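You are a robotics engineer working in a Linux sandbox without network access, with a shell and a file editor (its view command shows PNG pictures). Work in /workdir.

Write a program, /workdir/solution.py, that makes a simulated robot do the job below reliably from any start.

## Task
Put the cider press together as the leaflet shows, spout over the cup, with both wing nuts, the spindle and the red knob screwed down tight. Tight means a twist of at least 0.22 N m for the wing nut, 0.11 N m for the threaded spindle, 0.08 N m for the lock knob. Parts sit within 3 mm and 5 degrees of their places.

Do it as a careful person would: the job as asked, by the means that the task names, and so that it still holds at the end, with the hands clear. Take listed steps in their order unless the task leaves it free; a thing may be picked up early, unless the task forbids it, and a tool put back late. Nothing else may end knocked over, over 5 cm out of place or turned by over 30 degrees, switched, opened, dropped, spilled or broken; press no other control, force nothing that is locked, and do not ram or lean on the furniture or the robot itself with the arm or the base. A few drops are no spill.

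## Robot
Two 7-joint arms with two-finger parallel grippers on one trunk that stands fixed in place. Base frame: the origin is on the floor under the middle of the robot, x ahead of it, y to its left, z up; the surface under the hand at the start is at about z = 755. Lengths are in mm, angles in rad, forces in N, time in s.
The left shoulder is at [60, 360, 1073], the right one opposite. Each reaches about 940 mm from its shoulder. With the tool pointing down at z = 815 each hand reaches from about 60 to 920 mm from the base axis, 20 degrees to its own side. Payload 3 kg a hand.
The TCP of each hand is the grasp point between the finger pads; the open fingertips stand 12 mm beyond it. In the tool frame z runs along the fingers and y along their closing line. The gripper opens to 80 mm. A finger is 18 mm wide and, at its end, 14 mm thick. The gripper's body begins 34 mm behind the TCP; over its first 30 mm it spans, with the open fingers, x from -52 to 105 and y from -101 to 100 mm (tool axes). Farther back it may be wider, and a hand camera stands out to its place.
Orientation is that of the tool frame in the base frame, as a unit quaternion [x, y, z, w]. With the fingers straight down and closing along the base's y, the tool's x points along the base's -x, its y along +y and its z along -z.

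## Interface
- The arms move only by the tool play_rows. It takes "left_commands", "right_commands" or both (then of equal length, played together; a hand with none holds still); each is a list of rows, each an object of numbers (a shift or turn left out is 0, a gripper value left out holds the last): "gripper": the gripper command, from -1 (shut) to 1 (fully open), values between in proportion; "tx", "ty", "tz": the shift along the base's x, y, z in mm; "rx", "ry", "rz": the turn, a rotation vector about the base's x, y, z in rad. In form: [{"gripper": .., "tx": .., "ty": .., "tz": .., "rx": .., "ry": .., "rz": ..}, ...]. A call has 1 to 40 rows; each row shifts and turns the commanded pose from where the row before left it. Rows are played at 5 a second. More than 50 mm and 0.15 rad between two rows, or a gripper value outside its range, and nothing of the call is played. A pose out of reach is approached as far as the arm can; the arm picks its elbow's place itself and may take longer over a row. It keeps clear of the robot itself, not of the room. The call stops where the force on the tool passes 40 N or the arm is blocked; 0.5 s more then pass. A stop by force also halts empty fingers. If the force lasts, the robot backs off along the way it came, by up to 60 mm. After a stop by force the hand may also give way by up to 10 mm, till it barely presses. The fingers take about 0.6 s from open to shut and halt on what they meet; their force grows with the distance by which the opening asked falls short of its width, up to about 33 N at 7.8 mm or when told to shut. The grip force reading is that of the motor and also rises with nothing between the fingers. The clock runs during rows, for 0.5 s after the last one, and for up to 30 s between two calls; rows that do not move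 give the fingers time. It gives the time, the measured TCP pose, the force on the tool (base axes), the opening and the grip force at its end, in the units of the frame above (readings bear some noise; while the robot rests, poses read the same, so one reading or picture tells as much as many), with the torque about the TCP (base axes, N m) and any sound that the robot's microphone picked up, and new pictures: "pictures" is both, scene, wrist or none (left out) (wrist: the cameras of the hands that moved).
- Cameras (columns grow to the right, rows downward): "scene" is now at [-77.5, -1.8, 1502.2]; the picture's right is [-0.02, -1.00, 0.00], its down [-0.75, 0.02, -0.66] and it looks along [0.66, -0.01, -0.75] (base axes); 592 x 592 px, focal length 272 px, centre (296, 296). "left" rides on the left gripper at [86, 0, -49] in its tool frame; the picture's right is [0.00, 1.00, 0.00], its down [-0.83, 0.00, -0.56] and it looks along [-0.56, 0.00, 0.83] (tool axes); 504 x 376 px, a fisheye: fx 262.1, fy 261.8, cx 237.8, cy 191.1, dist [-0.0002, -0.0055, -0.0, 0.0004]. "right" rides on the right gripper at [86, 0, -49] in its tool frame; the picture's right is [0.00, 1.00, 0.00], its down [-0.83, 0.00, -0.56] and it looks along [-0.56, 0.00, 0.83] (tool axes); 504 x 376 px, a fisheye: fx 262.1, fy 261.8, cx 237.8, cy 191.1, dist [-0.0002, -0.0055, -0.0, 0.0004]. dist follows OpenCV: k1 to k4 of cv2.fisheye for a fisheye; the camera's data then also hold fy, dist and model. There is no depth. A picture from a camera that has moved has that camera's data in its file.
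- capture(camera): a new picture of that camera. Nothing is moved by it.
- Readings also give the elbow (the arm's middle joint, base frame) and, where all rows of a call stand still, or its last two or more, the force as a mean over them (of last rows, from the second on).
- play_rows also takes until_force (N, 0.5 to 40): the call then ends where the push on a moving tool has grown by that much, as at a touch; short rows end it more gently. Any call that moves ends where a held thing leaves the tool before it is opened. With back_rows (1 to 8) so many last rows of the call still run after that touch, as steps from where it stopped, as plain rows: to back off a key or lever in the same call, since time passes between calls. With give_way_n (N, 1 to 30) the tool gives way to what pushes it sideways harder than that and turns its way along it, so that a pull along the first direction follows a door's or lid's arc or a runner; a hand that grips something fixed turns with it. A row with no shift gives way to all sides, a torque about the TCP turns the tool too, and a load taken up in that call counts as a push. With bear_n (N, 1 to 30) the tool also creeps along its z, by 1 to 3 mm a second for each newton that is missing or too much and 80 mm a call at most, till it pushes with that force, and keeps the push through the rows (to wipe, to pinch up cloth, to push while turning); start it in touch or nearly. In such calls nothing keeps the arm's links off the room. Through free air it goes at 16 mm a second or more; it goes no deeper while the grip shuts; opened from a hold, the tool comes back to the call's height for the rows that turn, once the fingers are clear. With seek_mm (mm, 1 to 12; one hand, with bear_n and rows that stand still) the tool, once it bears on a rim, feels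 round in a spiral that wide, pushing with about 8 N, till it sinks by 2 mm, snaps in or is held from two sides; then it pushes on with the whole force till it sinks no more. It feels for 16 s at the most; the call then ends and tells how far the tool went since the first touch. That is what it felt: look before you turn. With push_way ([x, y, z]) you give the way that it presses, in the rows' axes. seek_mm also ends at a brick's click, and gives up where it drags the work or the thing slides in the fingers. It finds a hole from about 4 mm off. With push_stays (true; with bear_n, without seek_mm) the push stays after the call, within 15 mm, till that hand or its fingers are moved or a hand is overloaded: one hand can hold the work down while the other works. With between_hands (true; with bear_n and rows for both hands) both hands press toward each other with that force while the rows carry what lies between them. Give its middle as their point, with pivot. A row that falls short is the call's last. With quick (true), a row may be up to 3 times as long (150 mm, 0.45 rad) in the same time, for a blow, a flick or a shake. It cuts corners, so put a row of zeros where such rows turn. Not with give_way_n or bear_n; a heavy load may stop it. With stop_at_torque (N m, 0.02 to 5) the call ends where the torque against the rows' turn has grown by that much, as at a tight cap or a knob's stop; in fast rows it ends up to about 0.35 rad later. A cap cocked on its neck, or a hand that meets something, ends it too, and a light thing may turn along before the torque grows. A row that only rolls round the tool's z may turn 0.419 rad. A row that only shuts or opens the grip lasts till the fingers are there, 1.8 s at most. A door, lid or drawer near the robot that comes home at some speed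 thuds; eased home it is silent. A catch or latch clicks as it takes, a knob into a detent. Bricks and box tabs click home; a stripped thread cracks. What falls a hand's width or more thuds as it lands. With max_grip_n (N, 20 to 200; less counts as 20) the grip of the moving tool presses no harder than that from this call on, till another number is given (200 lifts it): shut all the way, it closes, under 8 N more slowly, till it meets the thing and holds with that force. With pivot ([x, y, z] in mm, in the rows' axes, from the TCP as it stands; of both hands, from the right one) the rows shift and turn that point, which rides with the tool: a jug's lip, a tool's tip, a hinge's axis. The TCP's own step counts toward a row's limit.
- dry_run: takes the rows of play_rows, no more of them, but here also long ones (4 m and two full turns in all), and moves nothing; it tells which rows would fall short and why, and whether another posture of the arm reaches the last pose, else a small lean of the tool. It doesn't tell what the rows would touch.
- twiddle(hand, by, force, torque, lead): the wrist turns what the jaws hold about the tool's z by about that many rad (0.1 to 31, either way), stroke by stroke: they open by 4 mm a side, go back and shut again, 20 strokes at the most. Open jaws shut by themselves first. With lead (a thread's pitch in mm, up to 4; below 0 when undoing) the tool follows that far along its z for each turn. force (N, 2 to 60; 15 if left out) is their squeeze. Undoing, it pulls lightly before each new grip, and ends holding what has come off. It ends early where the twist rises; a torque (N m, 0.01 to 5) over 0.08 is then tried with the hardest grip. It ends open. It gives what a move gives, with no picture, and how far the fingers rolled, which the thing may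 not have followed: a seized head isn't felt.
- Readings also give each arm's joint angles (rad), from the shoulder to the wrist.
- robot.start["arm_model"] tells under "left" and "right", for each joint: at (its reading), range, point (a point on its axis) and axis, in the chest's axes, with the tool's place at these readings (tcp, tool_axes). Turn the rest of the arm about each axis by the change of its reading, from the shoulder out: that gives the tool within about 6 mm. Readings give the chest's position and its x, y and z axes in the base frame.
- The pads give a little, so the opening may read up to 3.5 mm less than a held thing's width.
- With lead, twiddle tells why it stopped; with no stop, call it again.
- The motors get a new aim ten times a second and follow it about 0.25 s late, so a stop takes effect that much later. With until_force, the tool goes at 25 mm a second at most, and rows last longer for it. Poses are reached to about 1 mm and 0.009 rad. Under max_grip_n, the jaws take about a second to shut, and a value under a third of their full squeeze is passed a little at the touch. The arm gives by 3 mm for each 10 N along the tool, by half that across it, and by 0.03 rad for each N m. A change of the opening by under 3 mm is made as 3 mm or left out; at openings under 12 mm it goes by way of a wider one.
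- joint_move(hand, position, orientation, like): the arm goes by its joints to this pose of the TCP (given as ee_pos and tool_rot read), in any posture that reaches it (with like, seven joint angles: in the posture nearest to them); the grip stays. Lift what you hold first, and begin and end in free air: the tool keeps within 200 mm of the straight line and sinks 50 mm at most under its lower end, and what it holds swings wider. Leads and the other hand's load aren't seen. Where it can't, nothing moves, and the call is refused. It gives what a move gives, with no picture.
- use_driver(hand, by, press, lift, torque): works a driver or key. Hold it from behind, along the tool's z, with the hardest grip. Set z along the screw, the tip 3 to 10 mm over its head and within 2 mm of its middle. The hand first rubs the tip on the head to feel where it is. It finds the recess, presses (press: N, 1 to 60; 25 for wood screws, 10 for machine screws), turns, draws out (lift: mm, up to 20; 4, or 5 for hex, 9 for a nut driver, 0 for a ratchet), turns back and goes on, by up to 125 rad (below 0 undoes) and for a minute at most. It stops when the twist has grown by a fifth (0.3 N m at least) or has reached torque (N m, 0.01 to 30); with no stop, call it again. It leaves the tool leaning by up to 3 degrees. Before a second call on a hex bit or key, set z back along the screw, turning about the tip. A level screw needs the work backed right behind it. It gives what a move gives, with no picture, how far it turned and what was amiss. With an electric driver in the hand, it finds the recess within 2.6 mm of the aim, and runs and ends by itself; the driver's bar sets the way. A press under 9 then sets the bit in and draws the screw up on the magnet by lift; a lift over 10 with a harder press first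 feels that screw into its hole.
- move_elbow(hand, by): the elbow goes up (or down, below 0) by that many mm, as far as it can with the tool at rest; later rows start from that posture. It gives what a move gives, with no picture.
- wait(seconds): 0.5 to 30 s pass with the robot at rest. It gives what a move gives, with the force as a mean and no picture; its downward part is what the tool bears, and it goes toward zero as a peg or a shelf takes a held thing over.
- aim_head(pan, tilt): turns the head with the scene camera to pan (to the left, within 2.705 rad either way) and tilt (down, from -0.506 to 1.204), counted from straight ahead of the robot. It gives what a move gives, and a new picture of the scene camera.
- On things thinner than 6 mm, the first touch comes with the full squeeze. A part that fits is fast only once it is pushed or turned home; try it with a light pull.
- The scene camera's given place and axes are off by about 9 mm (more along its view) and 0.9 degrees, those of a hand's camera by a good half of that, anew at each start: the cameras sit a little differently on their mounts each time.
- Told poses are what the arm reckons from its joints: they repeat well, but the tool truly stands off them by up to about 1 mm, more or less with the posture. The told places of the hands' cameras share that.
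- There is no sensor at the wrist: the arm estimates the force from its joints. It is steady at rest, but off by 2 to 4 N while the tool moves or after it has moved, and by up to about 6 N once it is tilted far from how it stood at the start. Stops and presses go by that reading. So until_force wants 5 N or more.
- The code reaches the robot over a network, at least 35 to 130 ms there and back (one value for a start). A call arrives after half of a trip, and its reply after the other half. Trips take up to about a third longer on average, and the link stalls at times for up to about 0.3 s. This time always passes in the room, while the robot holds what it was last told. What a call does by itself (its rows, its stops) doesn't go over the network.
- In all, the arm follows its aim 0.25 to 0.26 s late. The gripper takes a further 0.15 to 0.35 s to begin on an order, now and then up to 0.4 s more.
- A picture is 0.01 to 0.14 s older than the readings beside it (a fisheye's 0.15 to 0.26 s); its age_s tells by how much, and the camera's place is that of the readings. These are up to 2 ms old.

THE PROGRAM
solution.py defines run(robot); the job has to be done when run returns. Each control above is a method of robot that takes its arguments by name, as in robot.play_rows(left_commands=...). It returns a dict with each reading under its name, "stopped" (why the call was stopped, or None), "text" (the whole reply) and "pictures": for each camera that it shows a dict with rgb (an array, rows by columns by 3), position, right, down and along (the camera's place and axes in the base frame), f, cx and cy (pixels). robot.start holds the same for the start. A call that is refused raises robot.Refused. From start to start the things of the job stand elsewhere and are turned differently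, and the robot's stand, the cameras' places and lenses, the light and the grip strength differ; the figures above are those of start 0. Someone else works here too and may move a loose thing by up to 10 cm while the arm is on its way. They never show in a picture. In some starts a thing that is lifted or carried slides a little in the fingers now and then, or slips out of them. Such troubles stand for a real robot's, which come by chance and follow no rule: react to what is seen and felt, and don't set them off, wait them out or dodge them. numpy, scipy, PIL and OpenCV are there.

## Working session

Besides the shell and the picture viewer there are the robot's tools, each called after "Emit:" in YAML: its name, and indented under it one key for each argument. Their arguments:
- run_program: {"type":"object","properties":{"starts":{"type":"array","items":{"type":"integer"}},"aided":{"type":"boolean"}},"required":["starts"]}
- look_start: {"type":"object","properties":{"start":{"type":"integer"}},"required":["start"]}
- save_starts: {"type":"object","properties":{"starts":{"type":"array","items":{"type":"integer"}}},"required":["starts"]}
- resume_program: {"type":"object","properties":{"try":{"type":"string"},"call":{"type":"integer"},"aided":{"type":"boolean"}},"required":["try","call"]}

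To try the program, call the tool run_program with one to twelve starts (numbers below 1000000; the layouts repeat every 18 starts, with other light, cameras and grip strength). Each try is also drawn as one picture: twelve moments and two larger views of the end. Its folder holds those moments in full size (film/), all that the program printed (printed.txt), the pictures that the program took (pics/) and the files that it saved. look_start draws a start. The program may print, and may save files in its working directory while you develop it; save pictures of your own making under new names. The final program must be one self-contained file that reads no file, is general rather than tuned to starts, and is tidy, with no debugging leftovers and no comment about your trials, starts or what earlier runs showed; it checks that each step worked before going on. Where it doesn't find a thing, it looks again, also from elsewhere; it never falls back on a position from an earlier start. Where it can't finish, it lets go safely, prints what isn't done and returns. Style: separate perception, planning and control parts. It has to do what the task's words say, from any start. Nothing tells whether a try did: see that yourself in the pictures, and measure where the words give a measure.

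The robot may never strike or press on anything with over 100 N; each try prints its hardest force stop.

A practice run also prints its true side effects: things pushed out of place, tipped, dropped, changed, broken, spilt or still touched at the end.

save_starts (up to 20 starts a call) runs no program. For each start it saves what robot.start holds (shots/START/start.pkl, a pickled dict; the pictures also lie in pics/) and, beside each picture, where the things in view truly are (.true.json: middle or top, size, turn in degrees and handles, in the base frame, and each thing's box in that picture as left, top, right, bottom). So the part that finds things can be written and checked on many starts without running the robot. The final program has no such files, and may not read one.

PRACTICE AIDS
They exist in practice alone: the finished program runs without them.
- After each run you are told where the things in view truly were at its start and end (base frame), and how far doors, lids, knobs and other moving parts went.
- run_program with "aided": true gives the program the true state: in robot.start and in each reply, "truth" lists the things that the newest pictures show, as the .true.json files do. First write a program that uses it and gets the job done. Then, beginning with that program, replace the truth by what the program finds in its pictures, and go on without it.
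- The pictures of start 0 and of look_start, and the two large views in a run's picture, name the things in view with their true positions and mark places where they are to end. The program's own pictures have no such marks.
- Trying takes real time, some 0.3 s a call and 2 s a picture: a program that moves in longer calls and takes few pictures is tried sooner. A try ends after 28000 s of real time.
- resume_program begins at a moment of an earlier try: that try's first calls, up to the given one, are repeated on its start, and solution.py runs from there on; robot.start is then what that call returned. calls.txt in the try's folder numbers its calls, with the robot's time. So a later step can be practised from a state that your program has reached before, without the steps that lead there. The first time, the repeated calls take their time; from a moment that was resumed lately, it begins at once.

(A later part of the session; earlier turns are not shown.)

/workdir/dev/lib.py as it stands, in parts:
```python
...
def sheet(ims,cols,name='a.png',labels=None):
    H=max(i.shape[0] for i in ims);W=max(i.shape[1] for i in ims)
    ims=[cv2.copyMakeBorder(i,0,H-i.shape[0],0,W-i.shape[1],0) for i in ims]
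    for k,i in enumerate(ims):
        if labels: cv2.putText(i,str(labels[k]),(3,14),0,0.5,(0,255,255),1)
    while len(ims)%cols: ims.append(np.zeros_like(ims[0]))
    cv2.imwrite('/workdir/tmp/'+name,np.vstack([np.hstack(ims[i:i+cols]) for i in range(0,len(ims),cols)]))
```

View /workdir/tmp/a.png

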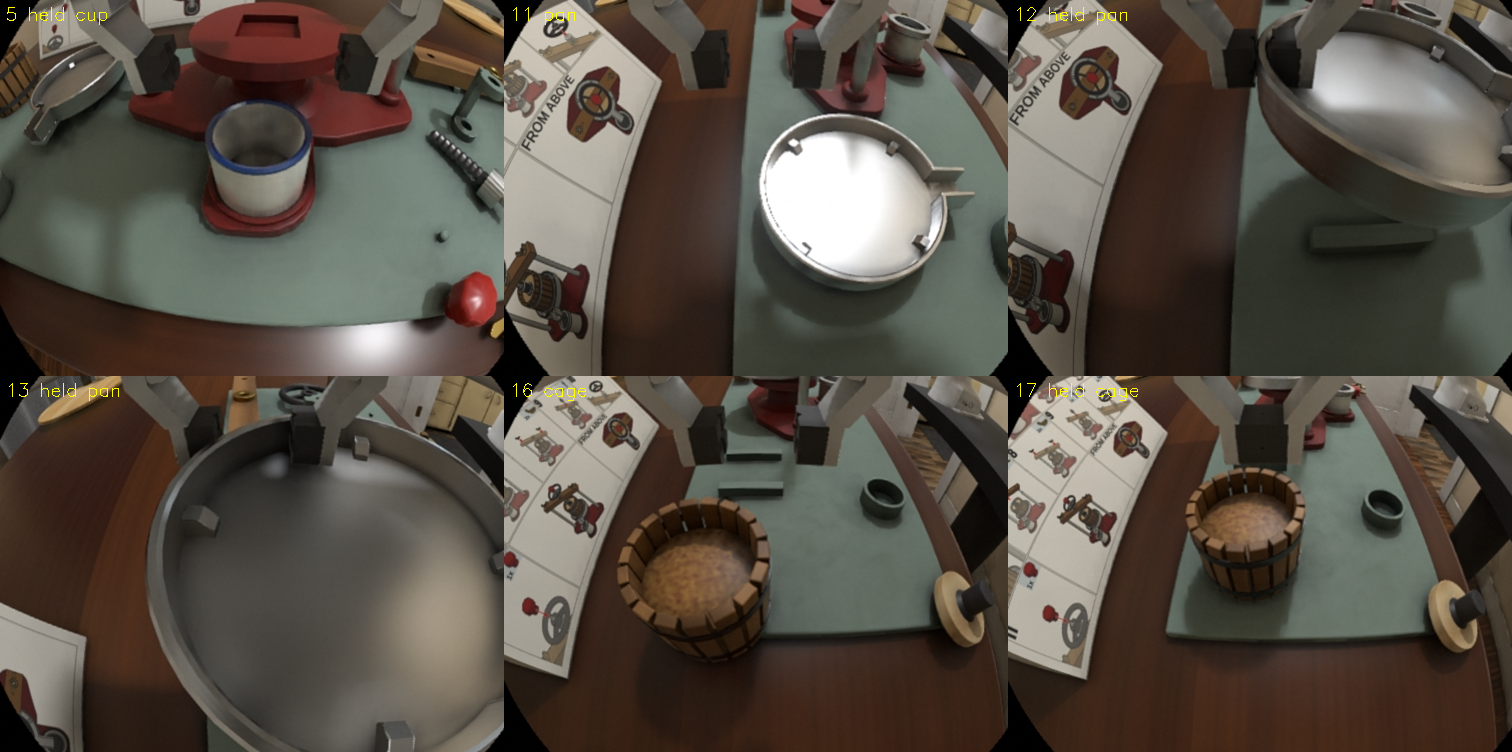

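View /workdir/runs/021_start11/film.png

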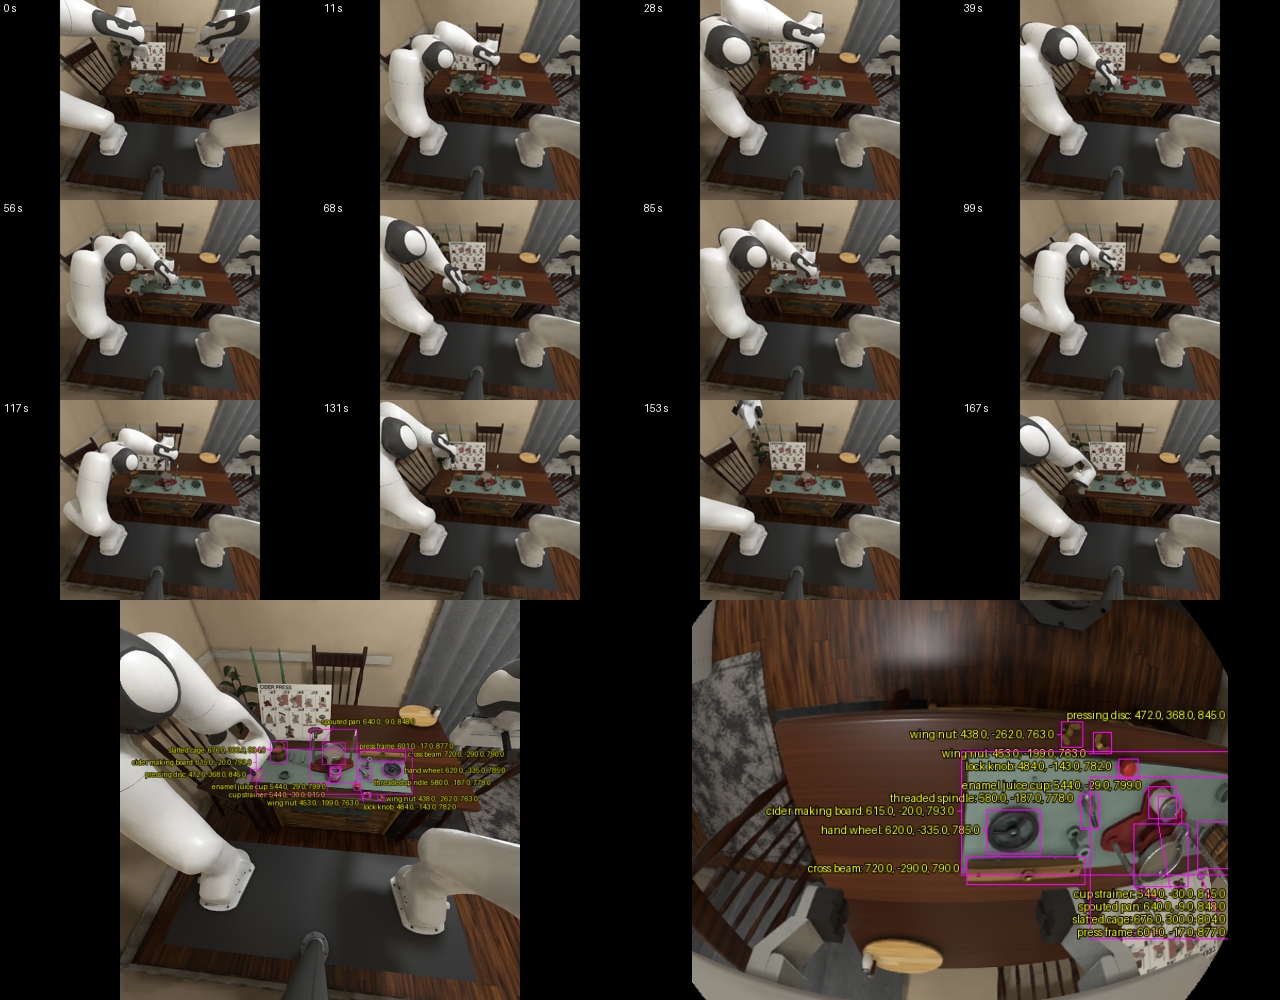

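```bash
cd /workdir; cat > tmp/t.py <<'E'
exec(open('dev/lib.py').read())
for n in list(range(0,20))+[1000,50001]:
    s=pickle.load(open(f'shots/{n}/start.pkl','rb')); t=sum([json.load(open(f))['things'] for f in glob.glob(f'shots/{n}/pics/*.true.json')],[])
    b=[x for x in t if 'frame' in x['name']]; lf=[x['centre'] for x in t if 'leaf' in x['name']]
    print(n,b and (b[0]['centre'],b[0]['foot_top_z']),s['left_ee_pos'],s['right_ee_pos'],s['head pan, tilt'],s['chest position'],np.array(lf[0])-b[0]['centre'] if lf and b else '')
ims=[cv2.resize(cv2.imread(f'shots/{n}/pics/000_scene.png')[120:400,130:480],None,fx=1.1,fy=1.1) for n in (1,2,3,4,5,6,7,8,9,10,12,13,14,15,16,17)]
sheet(ims,4)
E
python3 tmp/t.py
```

```text
0 ([418.0, -20.0, 877.0], [767.0, 988.0]) [592.2, 237.9, 1069.3] [577.7, -276.2, 1089.0] [-0.021, 0.85] [-0.1, -0.0, 1073.2] [352. 225.  11.]
1 ([668.0, -120.0, 877.0], [767.0, 988.0]) [660.1, 189.6, 1136.2] [456.4, -258.9, 1135.6] [-0.063, 0.798] [-0.1, -0.0, 1073.1] 
2 ([768.0, -20.0, 877.0], [767.0, 988.0]) [514.9, 247.4, 1083.0] [609.0, -203.0, 1109.1] [0.12, 0.761] [-0.1, 0.1, 1072.9] 
3 ([718.0, 30.0, 877.0], [767.0, 988.0]) [509.8, 191.0, 1127.5] [514.2, -221.8, 1068.2] [0.093, 0.649] [-0.2, 0.0, 1073.1] 
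4 ([718.0, -120.0, 877.0], [767.0, 988.0]) [517.6, 144.2, 1037.7] [448.8, -357.3, 1118.7] [-0.087, 0.604] [0.1, 0.1, 1073.2] 
5 ([768.0, 30.0, 877.0], [767.0, 988.0]) [543.6, 253.1, 1092.0] [638.7, -215.0, 1078.9] [0.026, 0.881] [0.0, 0.1, 1073.1] 
6 ([718.0, -120.0, 877.0], [767.0, 988.0]) [548.9, 125.4, 1127.9] [598.4, -326.5, 1075.9] [0.038, 0.562] [0.1, -0.1, 1073.0] 
7 ([668.0, -20.0, 877.0], [767.0, 988.0]) [565.4, 287.5, 1129.0] [532.3, -244.9, 1096.4] [0.089, 0.845] [-0.1, -0.1, 1072.8] 
8 ([668.0, -70.0, 877.0], [767.0, 988.0]) [624.5, 174.4, 1069.5] [477.7, -250.9, 1053.3] [-0.133, 0.901] [-0.1, -0.1, 1073.0] 
9 [] [489.3, 174.8, 1088.3] [527.0, -302.5, 1100.9] [0.098, 0.901] [0.1, 0.0, 1073.0] 
10 ([768.0, 80.0, 877.0], [767.0, 988.0]) [544.0, 317.8, 1052.2] [678.0, -151.6, 1059.3] [0.267, 0.641] [0.1, 0.1, 1072.9] 
11 ([618.0, -20.0, 877.0], [767.0, 988.0]) [531.8, 223.2, 1093.3] [585.6, -294.5, 1083.7] [0.101, 0.986] [-0.1, 0.0, 1073.0] 
12 ([718.0, 30.0, 877.0], [767.0, 988.0]) [521.2, 226.9, 1066.1] [628.0, -291.1, 1061.8] [0.075, 0.784] [-0.1, 0.1, 1072.9] 
13 ([718.0, 30.0, 877.0], [767.0, 988.0]) [593.4, 338.8, 1052.5] [579.8, -153.3, 1094.8] [0.101, 0.78] [0.0, 0.1, 1073.0] 
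14 ([668.0, -70.0, 877.0], [767.0, 988.0]) [551.5, 175.7, 1071.1] [582.3, -265.2, 1099.3] [-0.086, 0.784] [-0.1, 0.0, 1073.0] 
15 ([668.0, -20.0, 877.0], [767.0, 988.0]) [534.6, 228.8, 1075.0] [604.8, -331.7, 1099.7] [-0.065, 0.812] [0.1, 0.0, 1072.8] 
16 ([718.0, -20.0, 877.0], [767.0, 988.0]) [562.9, 190.8, 1126.4] [591.9, -304.7, 1050.1] [0.01, 0.876] [-0.3, -0.1, 1072.9] 
17 ([618.0, 80.0, 877.0], [767.0, 988.0]) [451.1, 296.7, 1115.1] [610.6, -158.5, 1033.3] [0.112, 0.906] [0.1, -0.2, 1072.9] 
18 ([418.0, -20.0, 877.0], [767.0, 988.0]) [674.8, 181.9, 1129.1] [573.5, -286.8, 1030.9] [-0.002, 1.065] [-0.0, -0.0, 1072.8] [352. 225.  11.]
19 ([668.0, -120.0, 877.0], [767.0, 988.0]) [531.0, 179.7, 1058.3] [522.6, -285.2, 1086.4] [-0.014, 0.888] [0.1, 0.1, 1073.1] 
1000 ([768.0, 80.0, 877.0], [767.0, 988.0]) [534.4, 375.5, 1058.5] [633.1, -109.4, 1073.4] [0.188, 0.653] [0.1, -0.0, 1073.0] 
50001 ([668.0, -20.0, 877.0], [767.0, 988.0]) [616.2, 238.0, 1094.8] [551.9, -234.6, 1045.2] [-0.007, 0.848] [-0.1, -0.1, 1073.0] [302. 224.  11.]
```

View /workdir/tmp/a.png

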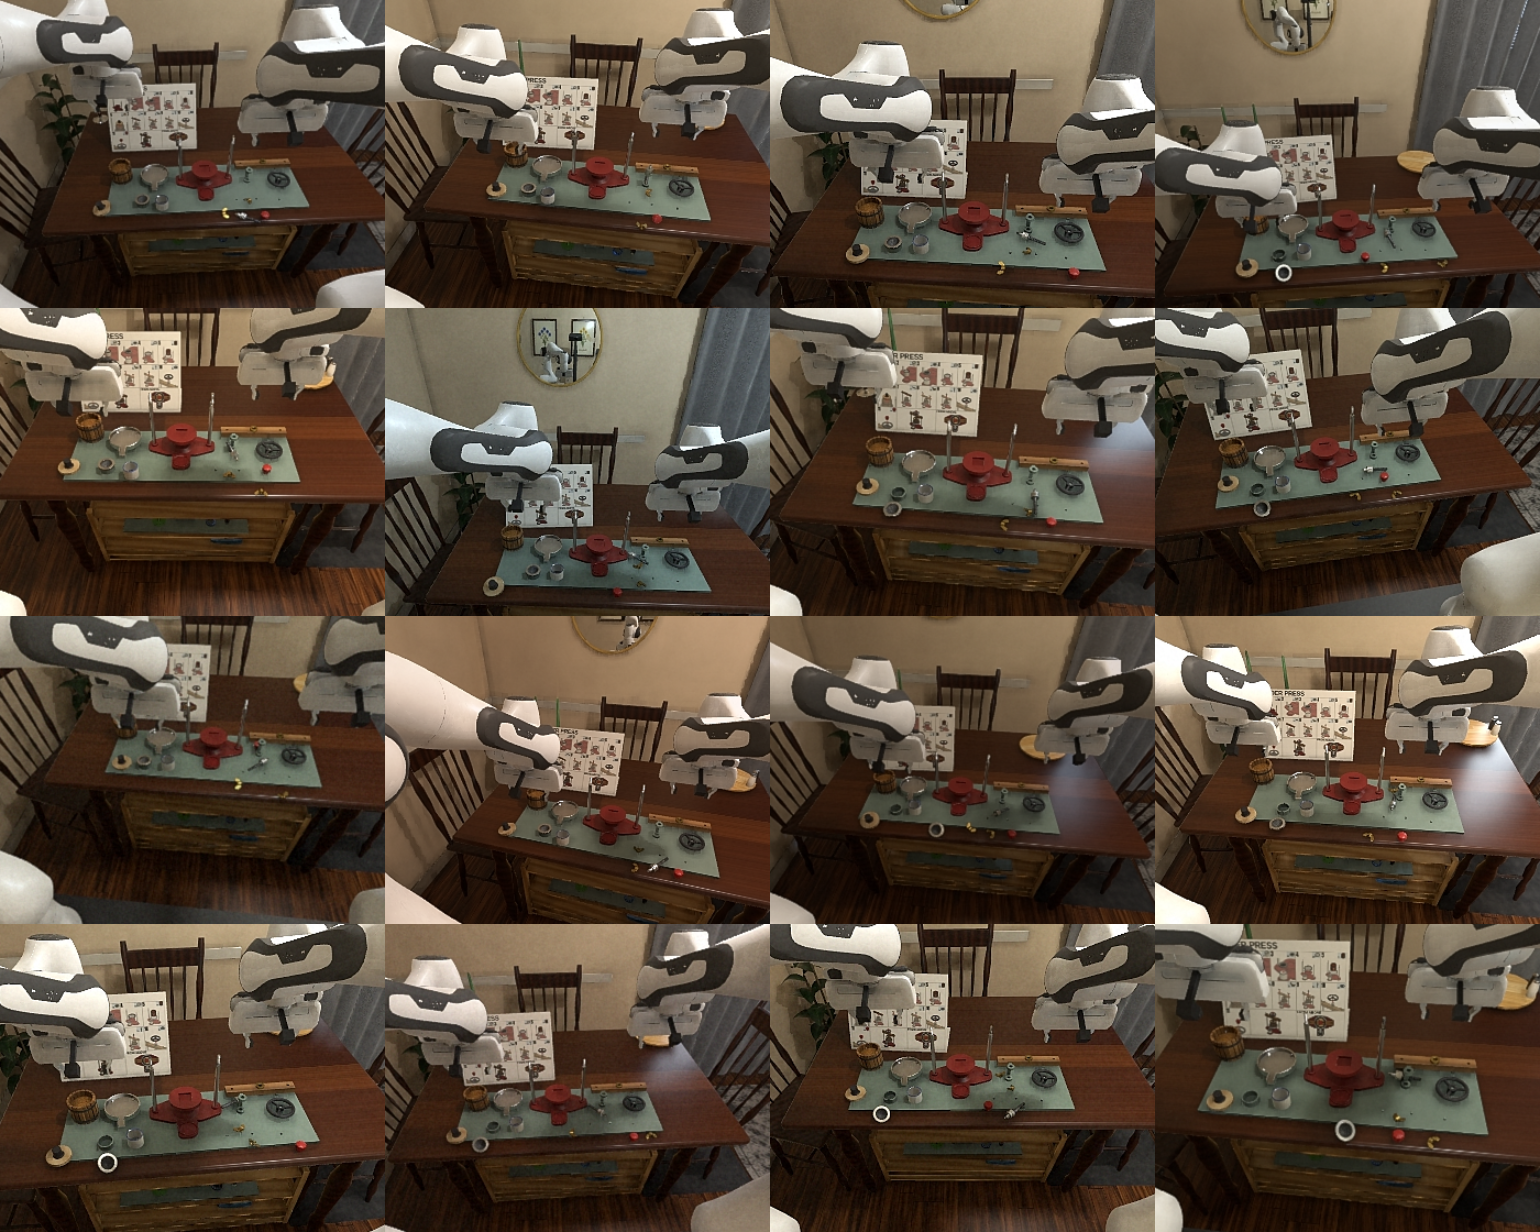

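```bash
cd /workdir; ls; wc -l src/*.py dev/*.py
```

```text
__pycache__
dev
pics
runs
shots
solution.py
src
start0
tmp
  178 src/a_geometry.py
  133 src/b_models.py
  202 src/c1_fit.py
  197 src/d1_arm.py
  104 src/e1_hand.py
   40 dev/ba.py
   38 dev/base.py
    6 dev/d7.py
   16 dev/e1.py
   20 dev/e2.py
   37 dev/e3.py
   57 dev/exp.py
   41 dev/lib.py
   18 dev/mont.py
   76 dev/tune.py
   22 dev/x1.py
   30 dev/x2.py
   19 dev/x3.py
   13 dev/x4.py
   24 dev/x5.py
   21 dev/x6.py
   23 dev/x7.py
   25 dev/x8.py
 1340 total
```

```bash
cd /workdir; cat src/a_geometry.py src/b_models.py
```

```text
"""Puts the cider press together in the leaflet's order.

The file has five parts: geometry, models of the parts, perception, planning and control,
followed by the job itself. Lengths are in mm, angles in rad, poses are 4 x 4 matrices.
"""
import itertools
from dataclasses import dataclass, field

import cv2
import numpy as np
from scipy.spatial import ConvexHull, cKDTree
from scipy.spatial.transform import Rotation

# ======================================================================================
# Geometry
# ======================================================================================

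X, Y, Z = np.eye(3)
DEG = np.pi / 180


def pose_of(rotation=None, position=(0, 0, 0)):
    pose = np.eye(4)
    if rotation is not None:
        pose[:3, :3] = rotation
    pose[:3, 3] = position
    return pose


def shift(x=0.0, y=0.0, z=0.0):
    return pose_of(None, (x, y, z))


def turn(axis, angle=1.0):
    return pose_of(cv2.Rodrigues(np.asarray(axis, float) * angle)[0])


def inverse(pose):
    return pose_of(pose[:3, :3].T, -pose[:3, :3].T @ pose[:3, 3])


def carry(pose, points):
    return np.asarray(points, float) @ pose[:3, :3].T + pose[:3, 3]


def moved(pose, by):
    return shift(*by) @ pose


def unit(v):
    return v / np.maximum(np.linalg.norm(v, axis=-1, keepdims=True), 1e-9)


def norm(v):
    return np.linalg.norm(v, axis=-1)


def rotation_between(a, b):
    """Rotation vector, in base axes, that takes pose a to pose b."""
    return Rotation.from_matrix(b[:3, :3] @ a[:3, :3].T).as_rotvec()


def angle_between(a, b):
    return float(np.arccos(np.clip(unit(a) @ unit(b), -1, 1)))


def yaw_of(pose):
    return float(np.arctan2(pose[1, 0], pose[0, 0]))


def tilt_of(pose):
    return angle_between(pose[:3, 2], Z)


def wrapped(angle, period=2 * np.pi):
    return (angle + period / 2) % period - period / 2


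def aligning(a, b):
    """The shortest turn that takes direction a to direction b."""
    axis = np.cross(a, b)
    return turn(unit(axis if norm(axis) > 1e-9 else np.cross(a, (0.6, 0.8, 0))), angle_between(a, b))


def tool_pose(position, along, closing):
    """Tool pose with its fingers pointing along one direction and closing along another."""
    z = unit(np.asarray(along, float))
    y = unit(closing - z * (z @ closing))
    return pose_of(np.c_[np.cross(y, z), y, z], position)


def heading(angle):
    return np.array([np.cos(angle), np.sin(angle), 0.0])


@dataclass
class Mesh:
    vertices: np.ndarray
    faces: np.ndarray
    material: str

    def at(self, pose):
        return Mesh(carry(pose, self.vertices), self.faces, self.material)


def loft(rings, material):
    """Closed surface through rings of points, which run anticlockwise about their sequence."""
    count, size = len(rings), len(rings[0])
    i, j = np.mgrid[:count - 1, :size].reshape(2, -1)
    a, b = i * size + j, i * size + (j + 1) % size
    faces = np.r_[np.c_[a, b, b + size], np.c_[a, b + size, a + size]]
    vertices, index = np.unique(np.round(np.concatenate(rings), 4) + 0.0, axis=0, return_inverse=True)
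    faces = index.ravel()[faces]
    return Mesh(vertices, faces[(faces != np.roll(faces, 1, axis=1)).all(1)], material)


def lathe(profile, material, sides=24):
    """Solid of revolution about z; the (radius, z) profile runs outward, up and back in."""
    a = np.arange(sides) * 2 * np.pi / sides
    grow = 2 / (1 + np.cos(np.pi / sides))
    return loft([np.c_[r * grow * np.cos(a), r * grow * np.sin(a), np.full(sides, z)]
                 for r, z in profile], material)


def rod(radius, low, high, material, sides=24):
    return lathe([(0, low), (radius, low), (radius, high), (0, high)], material, sides)


def tube(inner, outer, low, high, material, sides=24):
    return lathe([(inner, low), (outer, low), (outer, high), (inner, high), (inner, low)], material, sides)


def prism(outline, low, high, material):
    """An anticlockwise, star-shaped outline drawn out along z."""
    outline = np.asarray(outline, float)
    middle = np.tile(outline.mean(0), (len(outline), 1))
    return loft([np.c_[ring, np.full(len(ring), z)] for ring, z in
                 ((middle, low), (outline, low), (outline, high), (middle, high))], material)


def box(x0, x1, y0, y1, z0, z1, material):
    return prism([(x0, y0), (x1, y0), (x1, y1), (x0, y1)], z0, z1, material)


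class Shape:
    """A union of meshes, with its edges and a cloud of points on its surface."""

    def __init__(self, *meshes, spacing=4.0):
        starts = np.cumsum([0] + [len(m.vertices) for m in meshes])
        self.vertices = np.concatenate([m.vertices for m in meshes])
        self.faces = np.concatenate([m.faces + s for m, s in zip(meshes, starts)])
        self.materials = np.concatenate([[m.material] * len(m.faces) for m in meshes])
        self.corners = self.vertices[self.faces]
        cross = np.cross(self.corners[:, 1] - self.corners[:, 0], self.corners[:, 2] - self.corners[:, 0])
        self.normals = unit(cross)
        self.middle = (self.vertices.min(0) + self.vertices.max(0)) / 2
        self.radius = norm(self.vertices - self.middle).max()
        self._find_edges()
        self._scatter_points(norm(cross) / 2, spacing)

    def _find_edges(self):
        pairs = np.sort(np.stack([self.faces, np.roll(self.faces, 1, axis=1)], -1).reshape(-1, 2), axis=1)
        order = np.lexsort(pairs.T)
        twin = np.flatnonzero((pairs[order[1:]] == pairs[order[:-1]]).all(1))
        sides = np.c_[order[twin] // 3, order[twin + 1] // 3]
        bend = (self.normals[sides[:, 0]] * self.normals[sides[:, 1]]).sum(1)
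        keep = bend < 0.9999
        self.edges = self.vertices[pairs[order[twin]][keep]]
        self.edge_faces = sides[keep]
        self.creases = bend[keep] < np.cos(48 * DEG)

    def _scatter_points(self, areas, spacing):
        random = np.random.default_rng(0)
        faces = random.choice(len(areas), int(6 * areas.sum() / spacing ** 2), p=areas / areas.sum())
        points = np.einsum("nk,nkd->nd", random.dirichlet(np.ones(3), len(faces)), self.corners[faces])
        first = np.unique(np.floor(points / spacing), axis=0, return_index=True)[1]
        self.points, self.point_faces = points[first], faces[first]
        self.cloud = np.r_[self.points, self.vertices[ConvexHull(self.vertices).vertices]]


# ======================================================================================
# Models: the parts (origin on the axis at the underside, z up) and the hand
# ======================================================================================

def ring_of(mesh, count):
    return [mesh.at(turn(Z, k * 2 * np.pi / count)) for k in range(count)]


def arc(x, y, radius, first, last, count):
    return [(x + radius * np.cos(a), y + radius * np.sin(a)) for a in np.linspace(first, last, count)]


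POST_Y, SHOULDER_Z, STUD_TOP = 100.0, 190.0, 221.0
BEAM_TOP, BUSH_TOP = 22.0, 29.5
CUP_X = -91.0
BOARD_HALF, BOARD_THICK = np.array([135.0, 400.0]), 12.0
STAND_AT, STAND_TOP = (20.0, -185.0), 64.0
PLATE = [(52.5, -51), (52.5, 51), (26, 117), (12, 122), (-12, 122), (-26, 117)]

SHAPES = {
    "board": Shape(box(-135, 135, -400, 400, -BOARD_THICK, 0, "board"), spacing=20),
    "stands": Shape(
        *[tube(6.6, 13.8, low, high, "board", 16).at(shift(*STAND_AT)) for low, high in ((0, 10.5), (56, STAND_TOP))],
        box(31, 38.6, -190.7, -179.3, 0, STAND_TOP - 0.1, "board"),
        tube(21.2, 23.5, 0, 20, "board").at(shift(-85, 255)),
        *[rod(2.8, 0, 8, "board", 12).at(shift(x, y)) for x, y in ((-85, -120), (-85, -200), (-95, -290))]),
    "frame": Shape(
        prism(PLATE + [(-x, -y) for x, y in PLATE], 0, 11.5, "paint"),
        prism([(-45, -33), (-45, 33)] + arc(CUP_X, 0, 33, 90 * DEG, 270 * DEG, 11), 0, 11, "paint"),
        tube(26.1, 29.7, 5, 13, "paint").at(shift(CUP_X)),
        lathe([(0, 5), (42.5, 5), (28, 29), (28, 56), (54, 56), (54, 67.7), (0, 67.7)], "paint", 32),
        box(-20.6, 20.6, -20.6, 20.6, 67, 67.8, "paint"),
        *ring_of(rod(12.4, 5, 20.4, "paint", 16).at(shift(0, POST_Y)), 2),
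        *ring_of(lathe([(0, 15), (6.9, 15), (6.9, SHOULDER_Z), (3.7, SHOULDER_Z), (3.7, STUD_TOP - 0.5),
                        (0, STUD_TOP - 0.5)], "steel", 16).at(shift(0, POST_Y)), 2)),
    "cup": Shape(
        lathe([(0, 0), (22.5, 0), (25, 3), (25, 38), (21.6, 38), (21.6, 4.7), (0, 4.7)], "enamel", 32),
        tube(21.6, 25.1, 38, 39.7, "blue", 32)),
    "strainer": Shape(
        lathe([(0, 0), (5.8, 1), (13, 6), (20, 18), (27.8, 18), (27.8, 26), (20.3, 26), (19, 18), (12, 7.5), (0, 3)],
              "steel", 32)),
    "pan": Shape(
        lathe([(0, 6.5), (59.6, 6.5), (59.6, 25.4), (56.4, 25.4), (56.4, 10), (0, 10)], "steel", 32),
        box(-20, 20, -20, 20, 0, 7, "steel"),
        box(-87.5, -55, -11.5, 11.5, 6.5, 9.9, "steel"),
        *[box(-87.5, -58, y - 1, y + 1, 9.9, 23.5, "steel") for y in (-10.5, 10.5)]),
    "cage": Shape(
        lathe([(0, 0), (45, 0), (45.2, 74.5), (38.4, 74.5), (38.4, 51), (0, 51)], "oak", 32),
        *[tube(44, 45.7, low, low + 8.7, "iron", 32) for low in (9.4, 54.4)]),
    "disc": Shape(
        rod(36.8, 0, 10, "beech", 32),
        lathe([(0, 9), (16.7, 9), (16.7, 11), (12.8, 12), (12.8, 36), (0, 36)], "iron")),
    "beam": Shape(
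        box(-17.8, 17.8, -122, 122, 0, BEAM_TOP, "beech"),
        tube(6.3, 14.6, 21, BUSH_TOP - 0.5, "brass"),
        *ring_of(rod(4.6, 21, BEAM_TOP + 0.1, "iron", 16).at(shift(0, POST_Y)), 2)),
    "nut": Shape(
        tube(4, 8.2, 0, 10.7, "brass", 16),
        *ring_of(prism([(7.5, 2.2), (12.4, 2.2), (20.5, 12.2), (20, 18.1), (17.4, 20.8), (12.2, 19.4), (7.5, 10.2)],
                       -1.5, 1.5, "brass").at(turn(X, 90 * DEG)), 2), spacing=2),
    "spindle": Shape(
        lathe([(0, 0), (3.5, 0), (5.5, 2), (5.5, 60), (0, 60)], "thread", 16),
        lathe([(0, 60), (13, 60), (13, 78), (4.8, 78), (4.8, 90), (3.3, 90), (3.3, 98.5), (0, 98.5)], "steel", 16),
        spacing=2.5),
    "wheel": Shape(
        lathe(arc(42, 6, 6, -np.pi, np.pi, 11), "iron", 32),
        tube(5.7, 12.3, 0, 12, "iron"),
        *ring_of(box(8, 40, -3, 3, 2.5, 9.3, "iron"), 3)),
    "knob": Shape(
        lathe([(0, 0), (8.5, 0), (8.5, 12.3), (13, 12.3), (14.8, 14), (14.8, 25.5), (12.5, 28), (0, 29)], "red"),
        spacing=2.5),
}

# The turn about z after which a part looks the same again (0: any turn).
PERIODS = {"board": 2 * np.pi, "frame": 2 * np.pi, "pan": 2 * np.pi, "beam": np.pi, "nut": np.pi,
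           "wheel": 2 * np.pi / 3}

# Where each part belongs, in the frame's coordinates.
SEATS = {
    "cup": shift(CUP_X, 0, 10),
    "strainer": shift(CUP_X, 0, 32),
    "pan": shift(0, 0, 62),
    "cage": shift(0, 0, 72),
    "disc": shift(0, 0, 123),
    "beam": shift(0, 0, SHOULDER_Z),
    "nut 1": shift(0, -POST_Y, SHOULDER_Z + BEAM_TOP),
    "nut 2": shift(0, POST_Y, SHOULDER_Z + BEAM_TOP),
    "spindle": shift(0, 0, 161),
    "wheel": shift(0, 0, 239),
    "knob": shift(0, 0, 251),
}


def kind_of(name):
    return name.split()[0]


def shape_of(name):
    return SHAPES[kind_of(name)]


CAMERA_ON_TOOL = pose_of(Rotation.from_rotvec([-0.4677, -0.4679, 1.5199]).as_matrix(), (86, 0, -49))
WIDE_OPEN = 80.0


def hand_boxes(opening):
    """The hand as boxes (low corner, high corner) in the tool frame; the first four are the fingers."""
    y = opening / 2
    return np.array([
        [(-9, y, -7), (9, y + 14, 12)], [(-9, -y - 14, -7), (9, -y, 12)],
        [(-10.5, y + 5, -34), (10.5, y + 25, -7)], [(-10.5, -y - 25, -34), (10.5, -y - 5, -7)],
        [(-22, -102, -50), (22, 102, -34)], [(-32, -102, -130), (32, 102, -50)],
        [(-52, -19, -92), (-30, 19, -48)], [(72, -15, -76), (106, 15, -39)], [(30, -6, -92), (76, 6, -56)],
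        [(-46, -46, -200), (46, 46, -90)]], float)


def finger_shape(opening):
    """What the hand's camera sees of the fingers."""
    side = turn(Z, 90 * DEG) @ turn(X, 90 * DEG)
    finger = [box(-8.3, 8.3, 0, 8.7, -6, 10, "pad"),
              prism([(8.7, -6), (13.7, -6), (14, 10), (8.7, 10)], -8.3, 8.3, "hand").at(side),
              prism([(8.7, -6), (16.2, -20.2), (23.4, -20.2), (13.7, -6)], -9.2, 9.2, "hand").at(side)]
    return Shape(*[m for mesh in finger for m in ring_of(mesh.at(shift(0, opening / 2)), 2)], spacing=10)


def hand_shape(opening):
    """What hides things from the hand's camera."""
    y = opening / 2
    finger = [box(-9, 9, y - 0.5, y + 15, -7, 11, "hand"), box(-11, 11, y + 6, y + 27, -36, -7, "hand")]
    return Shape(*[m for mesh in finger for m in ring_of(mesh, 2)], box(-24, 24, -103, 103, -100, -32, "hand"),
                 spacing=30)
```

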